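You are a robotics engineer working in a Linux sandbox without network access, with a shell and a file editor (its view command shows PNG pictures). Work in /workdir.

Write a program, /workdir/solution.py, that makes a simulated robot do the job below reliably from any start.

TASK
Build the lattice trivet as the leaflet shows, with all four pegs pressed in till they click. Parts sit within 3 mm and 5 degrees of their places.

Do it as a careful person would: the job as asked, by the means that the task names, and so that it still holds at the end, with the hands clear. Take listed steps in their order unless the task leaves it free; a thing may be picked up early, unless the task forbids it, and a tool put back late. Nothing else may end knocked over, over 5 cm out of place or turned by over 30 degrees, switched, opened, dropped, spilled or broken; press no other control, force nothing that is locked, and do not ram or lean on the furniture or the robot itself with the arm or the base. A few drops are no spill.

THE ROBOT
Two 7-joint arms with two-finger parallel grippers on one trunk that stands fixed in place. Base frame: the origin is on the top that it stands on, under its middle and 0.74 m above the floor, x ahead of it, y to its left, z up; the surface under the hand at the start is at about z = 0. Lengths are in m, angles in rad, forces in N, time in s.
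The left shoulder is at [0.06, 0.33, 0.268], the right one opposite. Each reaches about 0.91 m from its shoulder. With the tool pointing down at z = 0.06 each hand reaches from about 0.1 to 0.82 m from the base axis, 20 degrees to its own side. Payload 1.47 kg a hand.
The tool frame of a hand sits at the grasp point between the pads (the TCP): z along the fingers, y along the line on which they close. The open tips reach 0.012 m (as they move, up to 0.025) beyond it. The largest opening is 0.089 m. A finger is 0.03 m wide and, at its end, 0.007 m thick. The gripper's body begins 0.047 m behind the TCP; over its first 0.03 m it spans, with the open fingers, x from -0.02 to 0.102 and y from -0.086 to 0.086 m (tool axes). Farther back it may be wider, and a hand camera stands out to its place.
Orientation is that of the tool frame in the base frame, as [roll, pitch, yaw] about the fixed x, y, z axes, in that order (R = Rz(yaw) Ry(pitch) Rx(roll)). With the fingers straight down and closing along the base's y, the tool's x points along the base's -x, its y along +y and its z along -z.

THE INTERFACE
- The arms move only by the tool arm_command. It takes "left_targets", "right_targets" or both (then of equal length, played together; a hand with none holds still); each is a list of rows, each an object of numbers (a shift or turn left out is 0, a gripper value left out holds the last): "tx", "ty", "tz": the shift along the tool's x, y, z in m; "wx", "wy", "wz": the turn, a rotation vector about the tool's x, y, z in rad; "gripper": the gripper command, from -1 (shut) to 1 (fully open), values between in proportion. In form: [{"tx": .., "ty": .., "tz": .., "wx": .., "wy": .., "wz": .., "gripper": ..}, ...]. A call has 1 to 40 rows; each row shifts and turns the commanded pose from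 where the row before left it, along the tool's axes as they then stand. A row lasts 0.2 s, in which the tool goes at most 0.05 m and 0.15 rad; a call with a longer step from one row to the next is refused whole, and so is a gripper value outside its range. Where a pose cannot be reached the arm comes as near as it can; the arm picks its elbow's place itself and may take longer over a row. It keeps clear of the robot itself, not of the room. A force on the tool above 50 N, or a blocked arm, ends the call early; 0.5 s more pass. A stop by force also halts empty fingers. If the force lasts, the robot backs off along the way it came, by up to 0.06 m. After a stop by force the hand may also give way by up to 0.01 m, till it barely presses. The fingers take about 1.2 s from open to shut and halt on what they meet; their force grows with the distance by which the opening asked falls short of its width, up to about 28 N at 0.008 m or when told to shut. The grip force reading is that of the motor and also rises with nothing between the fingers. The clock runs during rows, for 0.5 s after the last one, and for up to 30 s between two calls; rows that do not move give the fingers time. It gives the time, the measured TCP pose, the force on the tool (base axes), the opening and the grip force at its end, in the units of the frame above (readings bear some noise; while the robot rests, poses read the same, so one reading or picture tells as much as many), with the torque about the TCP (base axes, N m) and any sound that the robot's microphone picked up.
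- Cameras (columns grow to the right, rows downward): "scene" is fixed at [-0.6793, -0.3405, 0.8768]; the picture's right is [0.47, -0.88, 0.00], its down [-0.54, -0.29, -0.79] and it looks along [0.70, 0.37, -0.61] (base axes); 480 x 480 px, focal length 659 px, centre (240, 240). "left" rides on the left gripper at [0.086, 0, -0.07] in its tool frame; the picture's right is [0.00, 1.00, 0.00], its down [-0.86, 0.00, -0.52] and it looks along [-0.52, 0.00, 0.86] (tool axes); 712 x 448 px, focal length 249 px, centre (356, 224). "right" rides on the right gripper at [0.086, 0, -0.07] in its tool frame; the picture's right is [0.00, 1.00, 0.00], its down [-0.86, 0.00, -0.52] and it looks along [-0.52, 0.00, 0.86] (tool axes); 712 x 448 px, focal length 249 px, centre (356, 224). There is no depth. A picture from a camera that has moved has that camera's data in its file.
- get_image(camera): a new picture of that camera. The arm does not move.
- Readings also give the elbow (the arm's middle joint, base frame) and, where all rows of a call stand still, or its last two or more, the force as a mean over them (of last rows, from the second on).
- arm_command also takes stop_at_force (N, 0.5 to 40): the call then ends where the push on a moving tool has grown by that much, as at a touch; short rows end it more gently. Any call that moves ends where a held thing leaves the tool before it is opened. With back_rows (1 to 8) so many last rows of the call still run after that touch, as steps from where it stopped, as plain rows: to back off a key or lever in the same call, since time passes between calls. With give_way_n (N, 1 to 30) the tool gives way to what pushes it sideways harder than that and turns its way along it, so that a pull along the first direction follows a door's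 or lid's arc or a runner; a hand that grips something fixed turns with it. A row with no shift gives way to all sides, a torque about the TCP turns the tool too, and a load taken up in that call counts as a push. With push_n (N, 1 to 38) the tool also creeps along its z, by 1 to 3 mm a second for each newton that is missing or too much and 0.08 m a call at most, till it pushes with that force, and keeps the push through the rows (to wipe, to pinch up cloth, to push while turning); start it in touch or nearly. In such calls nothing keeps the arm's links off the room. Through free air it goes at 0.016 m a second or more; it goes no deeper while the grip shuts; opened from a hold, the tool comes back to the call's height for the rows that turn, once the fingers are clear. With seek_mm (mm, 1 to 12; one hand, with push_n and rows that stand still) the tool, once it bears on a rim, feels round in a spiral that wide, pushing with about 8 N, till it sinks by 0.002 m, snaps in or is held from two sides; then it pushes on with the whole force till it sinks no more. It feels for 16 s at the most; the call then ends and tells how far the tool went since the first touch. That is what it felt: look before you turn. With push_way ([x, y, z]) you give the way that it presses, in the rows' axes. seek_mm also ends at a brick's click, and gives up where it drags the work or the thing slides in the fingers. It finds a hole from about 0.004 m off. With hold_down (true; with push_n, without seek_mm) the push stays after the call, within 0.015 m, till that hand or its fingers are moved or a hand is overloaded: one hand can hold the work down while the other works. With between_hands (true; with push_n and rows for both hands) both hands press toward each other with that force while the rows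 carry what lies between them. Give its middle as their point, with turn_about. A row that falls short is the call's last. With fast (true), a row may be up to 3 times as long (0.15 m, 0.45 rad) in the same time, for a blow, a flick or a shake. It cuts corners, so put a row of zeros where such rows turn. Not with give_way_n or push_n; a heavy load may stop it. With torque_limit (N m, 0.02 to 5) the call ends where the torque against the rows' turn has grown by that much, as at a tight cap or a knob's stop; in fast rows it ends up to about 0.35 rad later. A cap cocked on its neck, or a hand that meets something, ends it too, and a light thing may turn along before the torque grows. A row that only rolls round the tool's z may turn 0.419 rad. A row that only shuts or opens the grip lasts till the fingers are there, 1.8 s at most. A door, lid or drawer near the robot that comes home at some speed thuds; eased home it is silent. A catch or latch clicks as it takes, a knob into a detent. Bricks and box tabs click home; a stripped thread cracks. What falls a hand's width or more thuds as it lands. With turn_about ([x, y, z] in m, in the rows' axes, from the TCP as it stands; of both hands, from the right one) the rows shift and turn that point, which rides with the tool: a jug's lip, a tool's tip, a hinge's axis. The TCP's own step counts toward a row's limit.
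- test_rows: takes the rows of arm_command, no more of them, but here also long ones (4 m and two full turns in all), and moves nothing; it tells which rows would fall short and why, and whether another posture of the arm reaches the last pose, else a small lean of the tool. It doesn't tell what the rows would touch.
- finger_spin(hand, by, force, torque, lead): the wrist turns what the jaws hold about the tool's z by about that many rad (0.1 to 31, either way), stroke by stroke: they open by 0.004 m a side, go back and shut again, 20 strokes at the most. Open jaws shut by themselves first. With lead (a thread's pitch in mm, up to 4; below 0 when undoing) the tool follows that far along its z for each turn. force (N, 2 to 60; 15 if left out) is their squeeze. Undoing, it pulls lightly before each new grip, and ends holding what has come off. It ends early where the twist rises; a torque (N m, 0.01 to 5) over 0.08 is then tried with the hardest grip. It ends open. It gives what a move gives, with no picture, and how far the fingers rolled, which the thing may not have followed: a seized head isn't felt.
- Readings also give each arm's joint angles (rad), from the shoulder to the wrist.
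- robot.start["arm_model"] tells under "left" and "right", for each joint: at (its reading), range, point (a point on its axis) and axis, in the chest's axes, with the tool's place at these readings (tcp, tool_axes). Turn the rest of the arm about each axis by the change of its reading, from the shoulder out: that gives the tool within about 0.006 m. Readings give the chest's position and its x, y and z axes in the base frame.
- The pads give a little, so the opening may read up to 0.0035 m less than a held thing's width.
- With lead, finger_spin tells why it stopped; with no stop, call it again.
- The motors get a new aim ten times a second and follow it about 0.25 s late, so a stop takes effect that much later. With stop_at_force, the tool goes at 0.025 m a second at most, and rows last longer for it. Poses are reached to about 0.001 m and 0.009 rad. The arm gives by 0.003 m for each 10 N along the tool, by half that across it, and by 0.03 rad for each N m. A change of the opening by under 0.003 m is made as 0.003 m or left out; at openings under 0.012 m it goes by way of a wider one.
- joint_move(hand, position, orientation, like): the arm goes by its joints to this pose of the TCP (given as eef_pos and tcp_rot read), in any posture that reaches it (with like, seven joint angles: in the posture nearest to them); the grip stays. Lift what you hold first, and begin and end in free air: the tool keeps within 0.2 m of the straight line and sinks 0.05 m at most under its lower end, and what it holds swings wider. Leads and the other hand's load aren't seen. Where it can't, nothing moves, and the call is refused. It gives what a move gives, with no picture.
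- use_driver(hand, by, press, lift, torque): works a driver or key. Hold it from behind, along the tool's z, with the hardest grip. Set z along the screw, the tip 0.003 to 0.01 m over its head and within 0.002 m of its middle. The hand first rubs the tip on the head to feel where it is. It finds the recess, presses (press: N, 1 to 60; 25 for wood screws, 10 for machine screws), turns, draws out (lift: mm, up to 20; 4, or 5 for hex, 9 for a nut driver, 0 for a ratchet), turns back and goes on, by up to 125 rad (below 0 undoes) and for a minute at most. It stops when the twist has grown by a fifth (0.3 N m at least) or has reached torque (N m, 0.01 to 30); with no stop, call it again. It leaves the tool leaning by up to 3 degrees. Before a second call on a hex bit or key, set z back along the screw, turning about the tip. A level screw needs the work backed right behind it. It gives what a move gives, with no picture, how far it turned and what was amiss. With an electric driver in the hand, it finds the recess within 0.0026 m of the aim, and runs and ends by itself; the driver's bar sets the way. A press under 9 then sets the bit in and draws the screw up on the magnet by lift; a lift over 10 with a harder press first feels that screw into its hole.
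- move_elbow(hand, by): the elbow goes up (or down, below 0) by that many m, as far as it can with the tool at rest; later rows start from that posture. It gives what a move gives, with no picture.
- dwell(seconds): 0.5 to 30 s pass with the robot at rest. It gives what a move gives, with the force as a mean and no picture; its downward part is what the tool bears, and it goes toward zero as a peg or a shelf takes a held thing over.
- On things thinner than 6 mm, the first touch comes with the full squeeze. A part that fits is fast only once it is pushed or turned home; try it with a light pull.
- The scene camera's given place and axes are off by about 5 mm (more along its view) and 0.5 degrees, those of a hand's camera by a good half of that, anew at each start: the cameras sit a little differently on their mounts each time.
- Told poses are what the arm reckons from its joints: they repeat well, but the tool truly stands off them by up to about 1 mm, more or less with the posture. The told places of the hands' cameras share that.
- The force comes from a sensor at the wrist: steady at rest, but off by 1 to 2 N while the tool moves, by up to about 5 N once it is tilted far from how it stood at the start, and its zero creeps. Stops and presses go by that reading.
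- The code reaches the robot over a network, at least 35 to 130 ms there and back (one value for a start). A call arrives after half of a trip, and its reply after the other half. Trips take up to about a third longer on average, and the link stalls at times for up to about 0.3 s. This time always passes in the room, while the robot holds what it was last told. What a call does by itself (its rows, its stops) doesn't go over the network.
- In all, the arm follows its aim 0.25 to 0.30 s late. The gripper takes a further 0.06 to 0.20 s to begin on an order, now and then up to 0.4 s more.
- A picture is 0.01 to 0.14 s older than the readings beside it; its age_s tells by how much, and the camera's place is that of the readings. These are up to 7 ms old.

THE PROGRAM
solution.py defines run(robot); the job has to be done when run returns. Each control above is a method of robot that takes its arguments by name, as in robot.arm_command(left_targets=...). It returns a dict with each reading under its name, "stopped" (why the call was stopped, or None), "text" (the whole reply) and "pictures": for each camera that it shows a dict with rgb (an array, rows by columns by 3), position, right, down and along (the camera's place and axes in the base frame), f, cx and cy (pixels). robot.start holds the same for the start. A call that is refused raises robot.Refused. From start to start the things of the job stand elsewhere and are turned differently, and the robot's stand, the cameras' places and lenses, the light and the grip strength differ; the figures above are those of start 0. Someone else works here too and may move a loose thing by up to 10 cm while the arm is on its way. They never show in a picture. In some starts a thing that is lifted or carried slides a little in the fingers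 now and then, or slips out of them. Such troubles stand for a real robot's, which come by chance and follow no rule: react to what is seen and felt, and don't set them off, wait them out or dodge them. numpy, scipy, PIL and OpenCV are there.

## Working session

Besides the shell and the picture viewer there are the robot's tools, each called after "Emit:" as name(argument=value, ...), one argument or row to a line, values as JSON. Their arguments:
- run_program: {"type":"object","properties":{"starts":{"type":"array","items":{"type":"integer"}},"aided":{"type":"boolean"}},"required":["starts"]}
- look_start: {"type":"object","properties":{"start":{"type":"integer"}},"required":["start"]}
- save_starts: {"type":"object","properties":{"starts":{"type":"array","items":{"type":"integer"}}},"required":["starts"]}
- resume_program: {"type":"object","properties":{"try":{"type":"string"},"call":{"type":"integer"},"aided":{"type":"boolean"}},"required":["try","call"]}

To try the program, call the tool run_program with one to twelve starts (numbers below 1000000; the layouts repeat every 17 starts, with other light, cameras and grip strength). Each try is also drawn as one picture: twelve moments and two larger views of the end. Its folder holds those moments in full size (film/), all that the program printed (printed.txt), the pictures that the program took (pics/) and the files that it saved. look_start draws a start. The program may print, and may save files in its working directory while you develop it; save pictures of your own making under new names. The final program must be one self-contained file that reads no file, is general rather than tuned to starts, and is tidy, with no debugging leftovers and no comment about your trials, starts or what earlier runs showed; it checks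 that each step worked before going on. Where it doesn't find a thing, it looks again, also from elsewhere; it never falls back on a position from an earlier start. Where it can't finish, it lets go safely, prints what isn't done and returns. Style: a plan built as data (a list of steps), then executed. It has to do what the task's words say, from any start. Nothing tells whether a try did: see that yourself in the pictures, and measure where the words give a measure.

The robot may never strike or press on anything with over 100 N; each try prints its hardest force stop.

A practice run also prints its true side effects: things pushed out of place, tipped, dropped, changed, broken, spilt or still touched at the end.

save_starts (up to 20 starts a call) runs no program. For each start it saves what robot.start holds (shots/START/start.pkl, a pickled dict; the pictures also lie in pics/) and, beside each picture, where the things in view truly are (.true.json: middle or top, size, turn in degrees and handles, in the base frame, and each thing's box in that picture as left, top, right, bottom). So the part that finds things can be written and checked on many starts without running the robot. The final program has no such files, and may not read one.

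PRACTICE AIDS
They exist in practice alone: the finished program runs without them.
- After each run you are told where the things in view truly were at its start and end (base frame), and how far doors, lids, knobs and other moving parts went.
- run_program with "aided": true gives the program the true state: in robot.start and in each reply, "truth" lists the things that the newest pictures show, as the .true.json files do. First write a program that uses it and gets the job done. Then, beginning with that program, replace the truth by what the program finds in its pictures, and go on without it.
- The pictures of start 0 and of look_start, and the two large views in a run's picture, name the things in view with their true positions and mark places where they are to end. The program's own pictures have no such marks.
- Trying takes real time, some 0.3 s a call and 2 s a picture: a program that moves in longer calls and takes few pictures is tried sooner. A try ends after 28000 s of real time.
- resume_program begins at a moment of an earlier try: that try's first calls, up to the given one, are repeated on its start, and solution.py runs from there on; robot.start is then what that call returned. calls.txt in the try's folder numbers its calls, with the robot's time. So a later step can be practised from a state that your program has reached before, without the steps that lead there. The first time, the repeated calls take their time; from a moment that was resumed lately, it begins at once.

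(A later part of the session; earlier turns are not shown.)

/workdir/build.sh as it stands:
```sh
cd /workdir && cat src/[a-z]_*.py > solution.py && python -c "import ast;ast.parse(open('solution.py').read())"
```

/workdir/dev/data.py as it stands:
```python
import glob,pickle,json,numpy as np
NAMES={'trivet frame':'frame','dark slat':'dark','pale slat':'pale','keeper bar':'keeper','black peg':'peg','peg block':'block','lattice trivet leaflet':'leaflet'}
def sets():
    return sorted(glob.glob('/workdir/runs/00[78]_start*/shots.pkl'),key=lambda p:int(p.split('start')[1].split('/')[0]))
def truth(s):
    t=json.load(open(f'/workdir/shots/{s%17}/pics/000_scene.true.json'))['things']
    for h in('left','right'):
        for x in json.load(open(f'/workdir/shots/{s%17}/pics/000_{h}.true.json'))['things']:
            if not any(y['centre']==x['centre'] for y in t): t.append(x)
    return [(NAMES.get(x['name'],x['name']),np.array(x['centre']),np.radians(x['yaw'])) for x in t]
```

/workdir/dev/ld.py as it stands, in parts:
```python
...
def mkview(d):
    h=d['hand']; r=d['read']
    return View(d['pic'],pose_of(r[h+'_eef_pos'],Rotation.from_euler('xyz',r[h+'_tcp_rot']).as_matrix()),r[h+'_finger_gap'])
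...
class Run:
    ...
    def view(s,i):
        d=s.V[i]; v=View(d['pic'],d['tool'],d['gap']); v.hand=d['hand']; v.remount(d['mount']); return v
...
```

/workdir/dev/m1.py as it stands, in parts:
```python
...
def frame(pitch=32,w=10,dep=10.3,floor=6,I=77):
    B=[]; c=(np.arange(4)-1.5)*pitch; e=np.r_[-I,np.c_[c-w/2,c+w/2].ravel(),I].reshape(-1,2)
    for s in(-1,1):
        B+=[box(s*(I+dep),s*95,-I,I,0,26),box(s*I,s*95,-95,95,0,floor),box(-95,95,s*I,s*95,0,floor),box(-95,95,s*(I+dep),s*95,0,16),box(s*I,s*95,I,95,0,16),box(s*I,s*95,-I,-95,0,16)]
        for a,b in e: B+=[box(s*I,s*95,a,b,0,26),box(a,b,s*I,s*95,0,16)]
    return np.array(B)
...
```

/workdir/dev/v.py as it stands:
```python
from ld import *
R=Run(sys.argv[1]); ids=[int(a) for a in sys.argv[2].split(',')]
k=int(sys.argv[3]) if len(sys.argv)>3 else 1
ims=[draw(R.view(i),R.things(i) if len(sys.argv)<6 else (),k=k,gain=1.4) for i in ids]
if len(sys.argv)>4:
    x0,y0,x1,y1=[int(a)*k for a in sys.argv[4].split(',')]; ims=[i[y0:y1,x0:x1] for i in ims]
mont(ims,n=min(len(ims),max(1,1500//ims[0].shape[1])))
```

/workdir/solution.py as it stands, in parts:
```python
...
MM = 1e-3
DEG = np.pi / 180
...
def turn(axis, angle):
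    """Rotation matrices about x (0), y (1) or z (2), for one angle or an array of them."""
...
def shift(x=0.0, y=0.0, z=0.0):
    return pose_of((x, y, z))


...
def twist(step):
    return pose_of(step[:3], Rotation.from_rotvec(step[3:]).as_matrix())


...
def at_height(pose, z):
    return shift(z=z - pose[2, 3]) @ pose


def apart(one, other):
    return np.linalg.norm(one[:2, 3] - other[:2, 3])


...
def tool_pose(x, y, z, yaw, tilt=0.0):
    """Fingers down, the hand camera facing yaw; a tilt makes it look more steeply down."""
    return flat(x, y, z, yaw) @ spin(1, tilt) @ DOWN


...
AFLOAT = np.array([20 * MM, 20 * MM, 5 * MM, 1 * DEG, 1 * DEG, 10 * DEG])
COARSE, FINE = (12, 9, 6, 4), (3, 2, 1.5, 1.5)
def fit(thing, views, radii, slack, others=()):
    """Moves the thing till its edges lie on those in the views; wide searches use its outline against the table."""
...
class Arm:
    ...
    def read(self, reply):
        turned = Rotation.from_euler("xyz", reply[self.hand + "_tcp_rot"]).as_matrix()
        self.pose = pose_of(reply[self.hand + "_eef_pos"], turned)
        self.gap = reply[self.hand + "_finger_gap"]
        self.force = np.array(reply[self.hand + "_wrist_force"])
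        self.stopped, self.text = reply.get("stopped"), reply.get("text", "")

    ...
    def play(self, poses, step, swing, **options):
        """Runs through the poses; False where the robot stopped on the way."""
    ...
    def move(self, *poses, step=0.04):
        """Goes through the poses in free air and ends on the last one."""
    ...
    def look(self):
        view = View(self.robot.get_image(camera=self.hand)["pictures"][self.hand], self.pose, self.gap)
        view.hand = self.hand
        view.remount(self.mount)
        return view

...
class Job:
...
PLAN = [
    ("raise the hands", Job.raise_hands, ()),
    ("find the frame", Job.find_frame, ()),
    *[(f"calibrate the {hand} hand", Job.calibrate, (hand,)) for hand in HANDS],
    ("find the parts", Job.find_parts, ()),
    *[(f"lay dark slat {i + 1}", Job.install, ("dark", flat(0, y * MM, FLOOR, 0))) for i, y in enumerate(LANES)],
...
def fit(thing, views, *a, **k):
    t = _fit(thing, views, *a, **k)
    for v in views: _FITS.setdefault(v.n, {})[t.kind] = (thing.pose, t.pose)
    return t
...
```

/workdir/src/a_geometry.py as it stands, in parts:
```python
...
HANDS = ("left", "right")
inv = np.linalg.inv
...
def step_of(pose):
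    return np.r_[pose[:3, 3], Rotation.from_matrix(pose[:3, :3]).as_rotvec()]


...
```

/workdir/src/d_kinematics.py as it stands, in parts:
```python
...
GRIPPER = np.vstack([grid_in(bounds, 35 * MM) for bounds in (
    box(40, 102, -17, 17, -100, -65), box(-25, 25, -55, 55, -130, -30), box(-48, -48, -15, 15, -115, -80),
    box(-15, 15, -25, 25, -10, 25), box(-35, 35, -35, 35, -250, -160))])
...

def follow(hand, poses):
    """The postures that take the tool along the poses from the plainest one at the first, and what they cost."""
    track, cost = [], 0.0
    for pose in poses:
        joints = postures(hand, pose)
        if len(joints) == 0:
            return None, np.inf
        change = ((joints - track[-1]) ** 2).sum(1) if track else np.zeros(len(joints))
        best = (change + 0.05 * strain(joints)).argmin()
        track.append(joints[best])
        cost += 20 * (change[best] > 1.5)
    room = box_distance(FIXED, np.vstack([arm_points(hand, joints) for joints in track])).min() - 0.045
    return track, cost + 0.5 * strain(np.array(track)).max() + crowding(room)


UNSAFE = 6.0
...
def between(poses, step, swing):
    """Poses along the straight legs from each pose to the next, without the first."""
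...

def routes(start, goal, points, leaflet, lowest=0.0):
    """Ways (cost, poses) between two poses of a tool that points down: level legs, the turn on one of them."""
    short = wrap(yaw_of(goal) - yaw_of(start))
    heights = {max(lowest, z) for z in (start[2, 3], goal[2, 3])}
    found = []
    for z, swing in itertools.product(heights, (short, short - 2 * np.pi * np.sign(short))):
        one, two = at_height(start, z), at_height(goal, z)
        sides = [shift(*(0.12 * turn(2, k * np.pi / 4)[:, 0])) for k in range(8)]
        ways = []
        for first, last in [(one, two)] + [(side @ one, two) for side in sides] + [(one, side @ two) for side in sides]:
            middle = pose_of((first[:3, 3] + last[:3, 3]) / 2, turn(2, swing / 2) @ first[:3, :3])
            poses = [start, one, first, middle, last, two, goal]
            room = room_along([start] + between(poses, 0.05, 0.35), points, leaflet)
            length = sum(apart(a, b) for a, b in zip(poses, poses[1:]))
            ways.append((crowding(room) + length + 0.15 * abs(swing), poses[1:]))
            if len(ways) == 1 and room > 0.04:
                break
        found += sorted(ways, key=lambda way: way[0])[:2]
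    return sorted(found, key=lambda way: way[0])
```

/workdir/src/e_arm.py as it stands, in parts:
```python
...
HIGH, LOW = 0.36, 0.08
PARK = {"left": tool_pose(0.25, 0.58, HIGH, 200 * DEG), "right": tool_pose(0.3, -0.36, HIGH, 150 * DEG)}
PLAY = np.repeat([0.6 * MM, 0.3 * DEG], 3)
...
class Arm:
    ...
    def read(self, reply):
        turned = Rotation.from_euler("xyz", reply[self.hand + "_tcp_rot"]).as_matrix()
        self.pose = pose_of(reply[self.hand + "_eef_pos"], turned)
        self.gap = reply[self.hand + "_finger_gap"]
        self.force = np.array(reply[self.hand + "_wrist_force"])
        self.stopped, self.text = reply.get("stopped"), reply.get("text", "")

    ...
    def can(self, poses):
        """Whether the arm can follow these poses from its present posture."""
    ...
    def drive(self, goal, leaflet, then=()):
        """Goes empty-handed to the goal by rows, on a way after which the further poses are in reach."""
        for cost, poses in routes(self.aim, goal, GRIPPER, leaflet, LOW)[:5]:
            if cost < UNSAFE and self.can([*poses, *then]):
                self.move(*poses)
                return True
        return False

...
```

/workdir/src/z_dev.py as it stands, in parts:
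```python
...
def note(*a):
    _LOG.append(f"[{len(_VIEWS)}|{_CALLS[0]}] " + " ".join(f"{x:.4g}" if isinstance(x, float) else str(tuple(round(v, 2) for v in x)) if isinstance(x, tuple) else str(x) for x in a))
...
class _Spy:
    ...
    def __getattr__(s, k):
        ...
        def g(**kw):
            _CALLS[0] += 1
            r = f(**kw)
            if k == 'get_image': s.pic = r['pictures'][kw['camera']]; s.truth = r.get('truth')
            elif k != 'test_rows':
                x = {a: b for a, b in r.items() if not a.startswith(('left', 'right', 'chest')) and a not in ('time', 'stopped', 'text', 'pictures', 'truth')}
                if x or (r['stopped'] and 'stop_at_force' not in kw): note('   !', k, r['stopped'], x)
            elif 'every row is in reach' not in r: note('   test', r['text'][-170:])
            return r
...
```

```bash
cd /workdir && grep -v '^ \|^Trace' runs/010_start0/log.txt | cut -c1-230
```

```text
[0|0] STEP raise the hands
[0|4] STEP find the frame
[0|5]    test right hand would fall short: row 6, 7, 8 (row 6: the arm would meet the robot's body; short by 0.027 m and 0.192 rad; another posture of the arm reaches the last pose)
[0|6]    test right hand would fall short: row 6, 7, 8 (row 6: the arm would meet the robot's body; short by 0.027 m and 0.192 rad; another posture of the arm reaches the last pose)
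[3|19] STEP calibrate the left hand
[6|30]    ! arm_command stopped in row 8 (left hand): the force on the tool changed by as much as was asked; the commanded pose now lies on the row's line, as far along as the tool got {'stopped in row 8 (left hand)': "the force o
[6|30] touch left True -9.308e-05 [0.5 0.  0. ] [-1.83 -0.09  4.39  2.2  -2.74 -0.95]
[6|31] STEP calibrate the right hand
[9|47]    ! arm_command stopped in row 8 (right hand): the force on the tool changed by as much as was asked; the commanded pose now lies on the row's line, as far along as the tool got {'stopped in row 8 (right hand)': "the force
[9|47] touch right True 0.0004651 [ 0.  -0.2  0.7] [-0.2   1.89  0.03 -0.17 -1.78 -1.15]
[9|48] STEP find the parts
[12|59] found [('keeper', 0.081, -0.165), ('pale', 0.244, -0.115), ('block', 0.401, 0.05), ('dark', 0.517, 0.171), ('dark', 0.486, 0.257), ('pale', 0.138, 0.05), ('pale', 0.18, -0.129), ('dark', 0.503, 0.383), ('dark', 0.518, 0.29
[12|59] STEP lay dark slat 1
[12|59] plan dark [(1.3, 'l', 0), (1.4, 'l', 0), (1.6, 'r', -32), (1.8, 'l', 0)]
[13|69] see dark 0.9424 [-0.77  0.31 -0.8   0.52 -0.13 -0.51] -0.9841
[13|72] grip 8.8 [ 0.09 -0.14 -0.32  1.6   3.   -5.83]
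[14|74] held (0.89, 126) [-0.15 -0.05  0.1   0.51 -1.28  5.69]
[15|76] held (0.86, 124) [-0.23 -0.18  0.29  0.69  0.63 -0.72]
[15|76] frame (0.91, 939) [ 0.94  0.45  0.39  4.27  4.02 -0.8 ]
[16|78] held (0.84, 131) [ 0.02 -0.41  0.11  0.94  1.94  0.19]
[16|78] frame (0.89, 896) [-0.21  0.28 -0.06  0.11  0.64  0.45]
[16|79] lined [-0.08 -0.04  0.04  0.62  3.37  0.93]
[16|81] entered False [ 0.  -0.1  0.1] [-0.9  -0.02 18.04  0.63 -4.63  1.92]
[16|82]    ! arm_command stopped in row 9 (left hand): the force on the tool changed by as much as was asked; the commanded pose now lies on the row's line, as far along as the tool got {'stopped in row 9 (left hand)': "the force 
[16|82] down True [0.2 0.4 0.7] [-1.09  0.57 -0.36  2.63 -2.63  1.92]
[17|83] held (0.79, 130) [ 0.11  0.07 -0.11  1.06 -1.62  2.13]
[17|87]    ! arm_command stopped in row 14 (left hand): the force on the tool changed by as much as was asked; the commanded pose now lies on the row's line, as far along as the tool got {'stopped in row 14 (left hand)': "the forc
[17|87] press True 0.02093 [0.4 0.  0.4]
[18|90] seated (0.88, 249) [ -0.04   0.04  -0.39  -4.   -16.93   0.88]
[18|90] STEP lay dark slat 2
[18|90] plan dark [(1.0, 'l', 0), (1.0, 'l', 0), (1.0, 'l', 0), (1.0, 'l', 0)]
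[19|94] see dark 0.949 [ 0.56  0.38 -0.46 -0.43 -1.55  0.25] -1.115
[19|97] grip 8.8 [-0.76  0.41  0.35 -3.59  3.   -2.13]
[20|99] held (0.88, 126) [-0.45 -0.34  0.35 -0.08  0.99  2.7 ]
[21|102] held (0.87, 139) [ 0.01  0.8  -0.    0.66  0.57 -1.22]
[21|102] frame (0.9, 947) [-0.09 -0.11  0.    1.71 -2.48 -0.38]
[22|105] held (0.87, 129) [-0.26 -0.33  0.36  0.49 -0.7   0.13]
[22|105] frame (0.9, 944) [-0.18 -0.11  0.21  0.01 -1.12  0.18]
[22|106] lined [ 0.06 -0.37 -0.07 -1.33  0.14  0.32]
[22|108]    ! arm_command stopped in row 5 (left hand): the force on the tool changed by as much as was asked; the commanded pose now lies on the row's line, as far along as the tool got {'stopped in row 5 (left hand)': "the force
[22|108] entered True [0.  0.2 0.2] [  1.13  -0.43  24.41  -1.28 -65.86   0.4 ]
[22|109]    ! arm_command stopped in row 3 (left hand): the force on the tool changed by as much as was asked; the commanded pose now lies on the row's line, as far along as the tool got {'stopped in row 3 (left hand)': "the force
[22|109] down True [-0.1  0.3 -0.1] [  1.17  -0.61  22.91   1.71 -57.86   0.47]
[23|110] held (0.87, 129) [ 0.21  0.1  -0.15  0.37 -1.22 -1.04]
[23|115]    ! arm_command stopped in row 8 (left hand): the force on the tool changed by as much as was asked; the commanded pose now lies on the row's line, as far along as the tool got {'stopped in row 8 (left hand)': "the force
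[23|115] press True 9.68 [0.1 0.4 1.1]
[24|118] seated (0.74, 242) [ -0.41  -0.17   4.24  -2.07 -16.75  -1.1 ]
[24|118] STEP lay dark slat 3
[24|118] plan dark [(1.3, 'l', -32), (1.4, 'l', -32), (1.7, 'l', 0), (1.7, 'l', -62)]
[25|124] see dark 0.9483 [ 0.4  -1.09 -0.77 -0.99 -2.57 -1.73] -1.336
[25|127] grip 8.8 [ 0.12  0.29  0.73  3.6   3.99 -3.47]
[25|129]    ! arm_command stopped in row 1 (left hand): the held thing left the tool; the commanded pose is now the measured one {'stopped in row 1 (left hand)': 'the held thing left the tool; the commanded pose is now the measure
[25|129] Traceback (most recent call last):
<run_path>.Trouble: the left arm was stopped: stopped in row 1 (left hand): the held thing left the tool; the commanded pose is now the measured one
```

```bash
cd /workdir && python dev/v.py 010 20,21,22,23 2 270,40,445,448
```

```text
(no output)
```

View /workdir/dev/z.png

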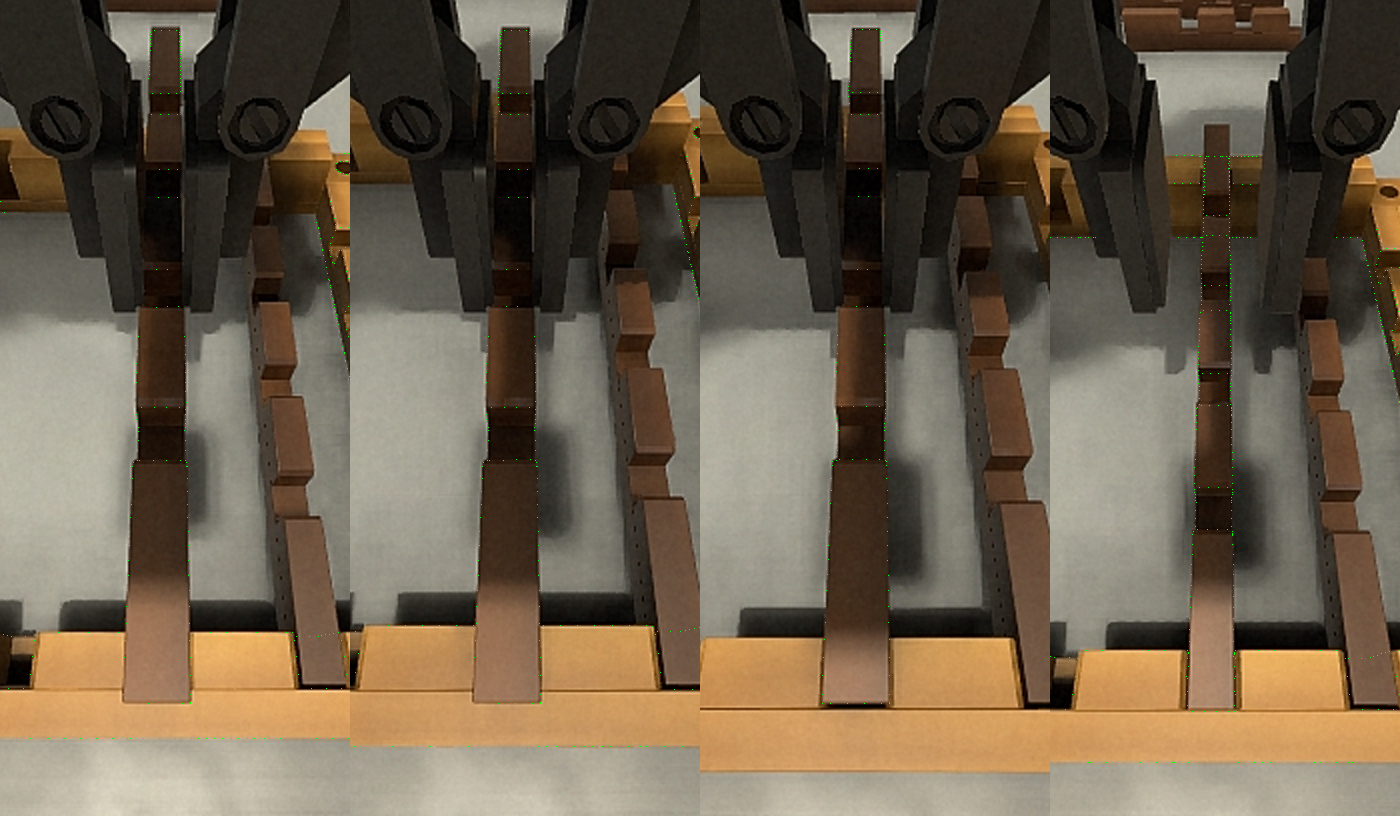

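```bash
cd /workdir && cat > dev/t6.py <<'E'
from ld import *
R=Run('010'); print({k:v for k,v in R.V[20]['pic'].items() if k!='rgb'})
st=pickle.load(open('shots/0/start.pkl','rb'))
for h in HANDS:
    v=mkview(dict(hand=h,pic=st['pictures'][h],read=st)); print(step_of(inv(v.tool)@v.told)*1e3)
for i in range(10,25):
    v=R.view(i); print(i,v.hand,step_of(inv(v.tool)@v.told)*1e3,R.V[i]['pic']['age_s'])
E
python dev/t6.py
```

```text
{'position': array([0.25, 0.09, 0.15]), 'right': array([-0.68,  0.74, -0.  ]), 'down': array([0.63, 0.58, 0.51]), 'along': array([ 0.38,  0.34, -0.86]), 'f': 248.6, 'cx': 356.0, 'cy': 224.0, 'age_s': 0.046}
[  86.4     0.95  -71.1  -425.08 -426.86 1528.74]
[  86.34   -0.59  -70.53 -427.21 -426.52 1528.67]
10 right [  86.49    0.34  -70.66 -425.17 -425.36 1528.69] 0.034
11 right [  86.23    0.44  -70.77 -426.98 -425.11 1528.67] 0.048
12 left [  86.73    0.36  -71.14 -425.36 -426.95 1527.5 ] 0.045
13 left [  86.71    0.08  -71.14 -425.02 -427.14 1526.58] 0.033
14 left [  86.97   -0.19  -71.5  -426.13 -425.66 1528.29] 0.024
15 left [  86.83   -0.61  -71.52 -426.   -425.46 1528.87] 0.034
16 left [  86.82   -0.69  -71.16 -426.19 -425.52 1527.22] 0.043
17 left [  87.1    -0.54  -71.47 -425.72 -426.67 1528.27] 0.025
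18 left [  85.45   -0.25  -71.34 -426.27 -424.82 1527.95] 0.054
19 left [  85.59   -0.25  -71.14 -426.36 -424.69 1528.01] 0.048
20 left [  85.46    0.71  -71.15 -424.55 -425.33 1528.8 ] 0.046
21 left [  85.85    0.42  -71.43 -424.85 -426.86 1528.2 ] 0.05
22 left [  85.68    0.48  -71.11 -424.95 -426.48 1527.69] 0.035
23 left [  85.49    0.48  -71.07 -425.39 -425.9  1528.13] 0.047
24 left [  86.     -0.42  -70.93 -425.43 -426.72 1528.75] 0.035
```

```bash
cd /workdir && cat > dev/exp2.py <<'E'

def _run(robot):
    job=Job(robot)
    for name, action, arguments in PLAN[:3]: action(job,*arguments)
    arm=job.arms['left']; rng=np.random.default_rng(0); out=[]
    arm.move(at_height(arm.aim,0.07)); T0=arm.aim
    for i in range(24):
        T=T0@twist(np.r_[rng.uniform(-2,2,3)*MM,rng.uniform(-1,1,3)*DEG*(i>11)])
        arm.play([T],0.04,0.14); p1=arm.pose
        arm.read(robot.dwell(seconds=0.5)); p2=arm.pose
        v=arm.look(); f=fit(job.frame,[v],FINE,AFLOAT)
        out.append((T,p1,p2,v.told,inv(f.pose)@v.camera,arm.mount,job.frame.pose,robot.pic['position']))
    pickle.dump(out,open('q.pkl','wb'))
E
sh build.sh && cat dev/exp2.py >> solution.py
```

```text
(no output)
```

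Emit:
run_program(
  starts=[1],
  aided=true,
)

```text
start 1: the program ran to its end; ended at 14 s after 9 calls; force stops 1, the hardest at 72 N; side effects: none; picture: runs/011_start1/film.png
truly, at the start (base frame, m): trivet frame middle [0.267, 0.173, 0.013], turned -147.0 degrees; dark slat middle [0.304, 0.328, 0.01], turned -47.0 degrees; pale slat middle [0.181, 0.056, 0.01], turned -42.0 degrees; dark slat middle [0.491, 0.228, 0.01], turned -60.0 degrees; pale slat middle [0.236, -0.053, 0.01], turned -47.0 degrees; dark slat middle [0.476, 0.334, 0.01], turned -45.0 degrees; pale slat middle [0.083, 0.083, 0.01], turned -34.0 degrees; dark slat middle [0.484, 0.395, 0.01], turned -39.0 degrees; pale slat middle [0.168, -0.095, 0.01], turned -49.0 degrees; keeper bar middle [0.528, 0.45, 0.005], turned -44.0 degrees; keeper bar middle [0.098, -0.144, 0.005], turned -68.0 degrees; black peg middle [0.461, 0.123, 0.019], turned -141.0 degrees; black peg middle [0.421, 0.092, 0.019], turned -141.0 degrees; black peg middle [0.382, 0.06, 0.019], turned -141.0 degrees; black peg middle [0.343, 0.029, 0.019], turned -141.0 degrees; lattice trivet leaflet middle [0.551, -0.005, 0.133], turned -132.0 degrees
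truly, at the end (base frame, m): trivet frame middle [0.267, 0.173, 0.013], turned -147.0 degrees; dark slat middle [0.304, 0.328, 0.01], turned -47.0 degrees; pale slat middle [0.181, 0.056, 0.01], turned -42.0 degrees; dark slat middle [0.491, 0.228, 0.01], turned -60.0 degrees; pale slat middle [0.236, -0.053, 0.01], turned -47.0 degrees; dark slat middle [0.476, 0.334, 0.01], turned -45.0 degrees; pale slat middle [0.083, 0.083, 0.01], turned -34.0 degrees; dark slat middle [0.484, 0.395, 0.01], turned -39.0 degrees; pale slat middle [0.168, -0.095, 0.01], turned -49.0 degrees; keeper bar middle [0.528, 0.45, 0.005], turned -44.0 degrees; keeper bar middle [0.098, -0.144, 0.005], turned -68.0 degrees; black peg middle [0.461, 0.123, 0.019], turned -141.0 degrees; black peg middle [0.421, 0.092, 0.019], turned -141.0 degrees; black peg middle [0.382, 0.06, 0.019], turned -141.0 degrees; black peg middle [0.343, 0.029, 0.019], turned -141.0 degrees
y", line 720, in move
    raise Trouble(f"the {self.hand} arm was stopped: {self.stopped}")
<run_path>.Trouble: the right arm was stopped: stopped in row 2 (right hand): the force on the tool passed its limit at 72 N (the readings are from after the stop); the commanded pose is now the measured one

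real 9 views 0
```

```bash
cd /workdir && cat > dev/t7.py <<'E'
from ld import *
O=pickle.load(open(sorted(glob.glob('runs/*/q.pkl'))[-1],'rb'))
print([list(o[7]) for o in O[:2]])
N=np.mean([step_of(inv(o[2])@o[3]) for o in O],0); N=twist(N)
vis=[o[6]@o[4]@inv(o[5]) for o in O]   # camera (nominal mount) by vision
for name,get in (('aim',lambda o:o[0]@N),('told',lambda o:o[1]@N),('dwell',lambda o:o[2]@N),('cam',lambda o:o[3])):
    d=np.array([step_of(inv(v@inv(N))@get(o)@inv(N)) for v,o in zip(vis,O)])*1e3
    print(name,d[:12].std(0),d[12:].std(0))
print(np.array([step_of(inv(o[1])@o[2]) for o in O]).std(0)*1e3)
print(np.array([np.r_[(o[2][:3,3]-o[0][:3,3]),(o[3]@inv(N))[:3,3]-o[0][:3,3],(v@inv(N))[:3,3]-o[0][:3,3]] for o,v in zip(O,vis)][:12])*1e3)
E
python dev/t7.py
```

```text
Traceback (most recent call last):
  File "/workdir/dev/t7.py", line 2, in <module>
    O=pickle.load(open(sorted(glob.glob('runs/*/q.pkl'))[-1],'rb'))
                       ~~~~~~~~~~~~~~~~~~~~~~~~~~~~~~~~~^^^^
IndexError: list index out of range
```

```bash
cd /workdir && cut -c1-260 runs/011_start1/log.txt | head -8; cut -c1-200 runs/011_start1/calls.txt; python - <<'E'
import pickle,numpy as np
for s in range(17):
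    d=pickle.load(open(f'/workdir/shots/{s}/start.pkl','rb')); print(s,d['left_eef_pos'],d['right_eef_pos'],np.round(d['right_joint angles'],1)[[0,2,4,6]])
E
```

```text
[0|6]    test ight hand would fall short: row 7, 8, 9, 10 (row 7: the arm would meet the robot's body; short by 0.005 m and 0.035 rad; another posture of the arm reaches the last pose)
[0|9]    ! arm_command stopped in row 2 (right hand): the force on the tool passed its limit at 72 N (the readings are from after the stop); the commanded pose is now the measured one {'stops so far': '1, the hardest at 72 N', 'stopped in row 2 (right hand)': 
[0|9] Traceback (most recent call last):
  File "solution.py", line 1097, in run
    try: _run(_Spy(robot))
         ~~~~^^^^^^^^^^^^^
  File "solution.py", line 1104, in _run
    for name, action, arguments in PLAN[:3]: action(job,*arguments)
1 1.0 s arm_command
2 2.6 s arm_command
3 3.6 s arm_command
4 4.5 s arm_command
5 6.3 s arm_command
6 6.4 s test_rows
7 6.5 s test_rows
8 12.7 s arm_command
9 13.6 s arm_command
0 [0.3789, 0.3498, 0.2966] [0.4622, -0.0226, 0.3491] [ 0.4  0.3 -0.  -2.5]
1 [0.3991, 0.4466, 0.3006] [0.4623, 0.0245, 0.3118] [ 0.6  0.2 -0.  -2.4]
2 [0.4544, 0.4272, 0.3204] [0.3867, -0.0625, 0.2742] [ 0.7  0.   0.  -2.5]
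3 [0.2485, 0.6834, 0.3009] [0.4912, -0.0046, 0.3169] [ 0.4  0.2 -0.1 -2.5]
4 [0.4411, 0.388, 0.2526] [0.4624, 0.0136, 0.2487] [ 0.6  0.2 -0.  -2.4]
5 [0.4133, 0.4837, 0.3378] [0.4622, 0.0051, 0.3311] [ 0.5  0.2 -0.  -2.4]
6 [0.3957, 0.4169, 0.3103] [0.3876, -0.0576, 0.2985] [ 0.6  0.1  0.  -2.5]
7 [0.3934, 0.4471, 0.2952] [0.4629, 0.0069, 0.2919] [ 0.5  0.2 -0.  -2.4]
8 [0.5122, 0.3963, 0.2414] [0.479, -0.1076, 0.2656] [ 0.4  0.1  0.  -2.7]
9 [0.374, 0.2727, 0.3153] [0.4515, -0.1005, 0.2719] [ 0.5  0.1  0.  -2.6]
10 [0.4587, 0.3655, 0.27] [0.4887, -0.0514, 0.2637] [ 0.2  0.5 -0.1 -2.5]
11 [0.4637, 0.4324, 0.3056] [0.4625, 0.0086, 0.2414] [ 0.5  0.2 -0.  -2.4]
12 [0.0689, 0.7304, 0.3411] [0.4624, 0.0151, 0.2745] [ 0.5  0.2 -0.  -2.4]
13 [0.4227, 0.4815, 0.2718] [0.4544, 0.0866, 0.2667] [ 0.8  0.1 -0.  -2.3]
14 [0.4129, 0.5026, 0.2908] [0.3884, 0.0533, 0.2811] [ 0.8  0.1 -0.  -2.3]
15 [0.3801, 0.2636, 0.3173] [0.4971, -0.1006, 0.2505] [ 0.2  0.3 -0.  -2.6]
16 [0.4249, 0.4012, 0.2799] [0.3891, -0.0372, 0.3167] [ 0.6  0.1  0.  -2.4]
```

View /workdir/runs/011_start1/film.png

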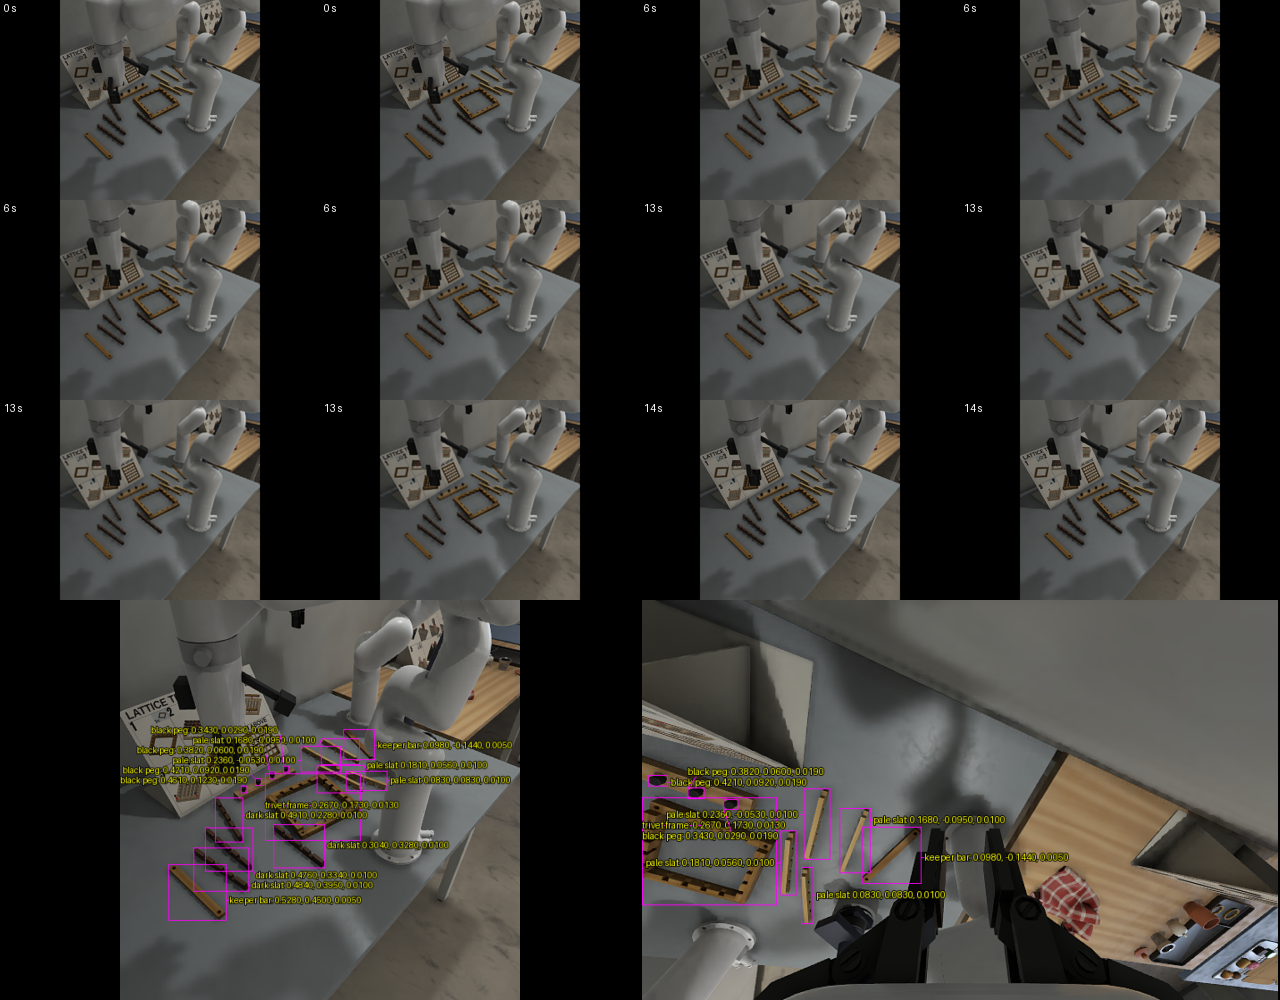

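```bash
cd /workdir && cat > dev/ed.py <<'E'
def sub(path,*pairs):
    p='/workdir/src/'+path; s=open(p).read()
    for a,b in zip(pairs[::2],pairs[1::2]):
        assert s.count(a)==1,(path,a,s.count(a)); s=s.replace(a,b)
    open(p,'w').write(s)
def span(path,a,b,new):
    p='/workdir/src/'+path; s=open(p).read(); i=s.index(a); j=s.index(b,i+1) if b else len(s)
    open(p,'w').write(s[:i]+new+s[j:])
E
python - <<'E'
import sys; sys.path.insert(0,'/workdir/dev')
from ed import *
sub('d_kinematics.py','''def follow(hand, poses):
    """The postures that take the tool along the poses from the plainest one at the first, and what they cost."""
    track, cost = [], 0.0
''','''def follow(hand, poses, start=None):
    """The postures that take the tool along the poses, from the plainest if no start is given, and their cost."""
    track, cost = [] if start is None else [start], 0.0
''','''        sides = [shift(*(0.12 * turn(2, k * np.pi / 4)[:, 0])) for k in range(8)]
        ways = []
        for first, last in [(one, two)] + [(side @ one, two) for side in sides] + [(one, side @ two) for side in sides]:
''','''        ways = []
        for first, last in [(one, two)] + [(via, two) for via in detours(one)] + [(one, via) for via in detours(two)]:
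''','''def routes(start''','''def detours(pose):
    """Poses beside this one that lie no nearer to the room's walls."""
    middle = shift(0.25, 0.08)
    beside = [shift(*(0.12 * turn(2, k * np.pi / 4)[:, 0])) @ pose for k in range(8)]
    return [via for via in beside if apart(via, middle) < max(0.28, apart(pose, middle) - 0.05)]


def routes(start''')
sub('e_arm.py','tool_pose(0.3, -0.36, HIGH, 150 * DEG)','tool_pose(0.29, -0.3, HIGH, 215 * DEG)',
'''        self.gap = reply''','''        self.joints = np.array(reply[self.hand + "_joint angles"])
        self.gap = reply''',
'''        for cost, poses in routes(self.aim, goal, GRIPPER, leaflet, LOW)[:5]:
            if cost < UNSAFE and self.can([*poses, *then]):
''','''        ways = [(cost + follow(self.hand, between([self.aim, *poses], 0.08, 0.5), self.joints)[1], poses)
                for cost, poses in routes(self.aim, goal, GRIPPER, leaflet, LOW) if cost < UNSAFE]
        for _, poses in sorted(ways, key=lambda way: way[0])[:4]:
            if self.can([*poses, *then]):
''')
sub('z_dev.py',"note('   !', k, r['stopped'], x)","note('   !', k, (r['stopped'] or '')[:110], x or '')","if not a.startswith(('left', 'right', 'chest'))","if not a.startswith(('left', 'right', 'chest', 'stop'))")
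E
sh build.sh && cat dev/exp2.py >> solution.py
```

```text
(no output)
```

Emit:
run_program(
  starts=[1],
  aided=true,
)

```text
start 1: the program ran to its end; ended at 91 s after 103 calls; force stops 0; side effects: none; picture: runs/012_start1/film.png
truly, at the start (base frame, m): trivet frame middle [0.267, 0.173, 0.013], turned -147.0 degrees; dark slat middle [0.304, 0.328, 0.01], turned -47.0 degrees; pale slat middle [0.181, 0.056, 0.01], turned -42.0 degrees; dark slat middle [0.491, 0.228, 0.01], turned -60.0 degrees; pale slat middle [0.236, -0.053, 0.01], turned -47.0 degrees; dark slat middle [0.476, 0.334, 0.01], turned -45.0 degrees; pale slat middle [0.083, 0.083, 0.01], turned -34.0 degrees; dark slat middle [0.484, 0.395, 0.01], turned -39.0 degrees; pale slat middle [0.168, -0.095, 0.01], turned -49.0 degrees; keeper bar middle [0.528, 0.45, 0.005], turned -44.0 degrees; keeper bar middle [0.098, -0.144, 0.005], turned -68.0 degrees; black peg middle [0.461, 0.123, 0.019], turned -141.0 degrees; black peg middle [0.421, 0.092, 0.019], turned -141.0 degrees; black peg middle [0.382, 0.06, 0.019], turned -141.0 degrees; black peg middle [0.343, 0.029, 0.019], turned -141.0 degrees; lattice trivet leaflet middle [0.551, -0.005, 0.133], turned -132.0 degrees
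truly, at the end (base frame, m): trivet frame middle [0.267, 0.173, 0.013], turned -147.0 degrees; dark slat middle [0.304, 0.328, 0.01], turned -47.0 degrees; pale slat middle [0.181, 0.056, 0.01], turned -42.0 degrees; dark slat middle [0.491, 0.228, 0.01], turned -60.0 degrees; pale slat middle [0.236, -0.053, 0.01], turned -47.0 degrees; dark slat middle [0.476, 0.334, 0.01], turned -45.0 degrees; pale slat middle [0.083, 0.083, 0.01], turned -34.0 degrees; dark slat middle [0.484, 0.395, 0.01], turned -39.0 degrees; pale slat middle [0.168, -0.095, 0.01], turned -49.0 degrees; keeper bar middle [0.528, 0.45, 0.005], turned -44.0 degrees; keeper bar middle [0.098, -0.144, 0.005], turned -68.0 degrees; black peg middle [0.461, 0.123, 0.019], turned -141.0 degrees; black peg middle [0.421, 0.092, 0.019], turned -141.0 degrees; black peg middle [0.382, 0.06, 0.019], turned -141.0 degrees; black peg middle [0.343, 0.029, 0.019], turned -141.0 degrees; peg block middle [0.402, 0.076, 0.009], turned -141.0 degrees
real 69 views 30
```

```bash
cd /workdir && python dev/t7.py
```

```text
[[np.float64(0.3337), np.float64(0.1242), np.float64(0.1428)], [np.float64(0.3328), np.float64(0.1234), np.float64(0.1409)]]
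aim [0.27 0.3  0.26 0.19 0.26 0.19] [0.26 0.21 0.28 1.82 2.57 1.93]
told [0.17 0.08 0.16 0.19 0.95 0.57] [0.25 0.18 0.18 0.51 0.76 0.93]
dwell [0.1  0.08 0.13 0.19 0.26 0.19] [0.13 0.13 0.14 0.51 0.59 0.56]
cam [0.1  0.12 0.07 0.27 0.21 0.24] [0.07 0.1  0.11 0.44 0.32 0.17]
[0.17 0.14 0.13 0.01 0.94 0.98]
[[ 0.36  0.26 -0.04  0.14  0.01 -0.03  0.26  0.09 -0.17]
 [ 0.47  0.65 -0.13  0.48  0.61  0.05  0.42  0.55 -0.2 ]
 [ 0.09 -0.17 -0.08  0.02  0.   -0.21 -0.06 -0.08 -0.5 ]
 [ 0.51  0.03 -0.79  0.41  0.09 -0.8   0.35 -0.07 -0.99]
 [ 0.2   0.57  0.29  0.11  0.64  0.18  0.24  0.54 -0.12]
 [-0.22 -0.14 -0.46 -0.02 -0.07 -0.36 -0.03 -0.23 -0.68]
 [ 0.04 -0.03 -0.16 -0.02 -0.25 -0.4   0.04 -0.24 -0.66]
 [ 0.26  0.27 -0.43  0.27  0.34 -0.24  0.33  0.25 -0.59]
 [ 0.78 -0.18 -0.05  0.9  -0.19 -0.06  0.89 -0.36 -0.34]
 [ 0.53  0.35 -0.3   0.75  0.23 -0.31  0.54  0.28 -0.71]
 [ 0.33 -0.33  0.06  0.43 -0.24  0.17  0.28 -0.38 -0.21]
 [ 0.58  0.15  0.16  0.67 -0.2   0.05  0.69  0.03 -0.26]]
```

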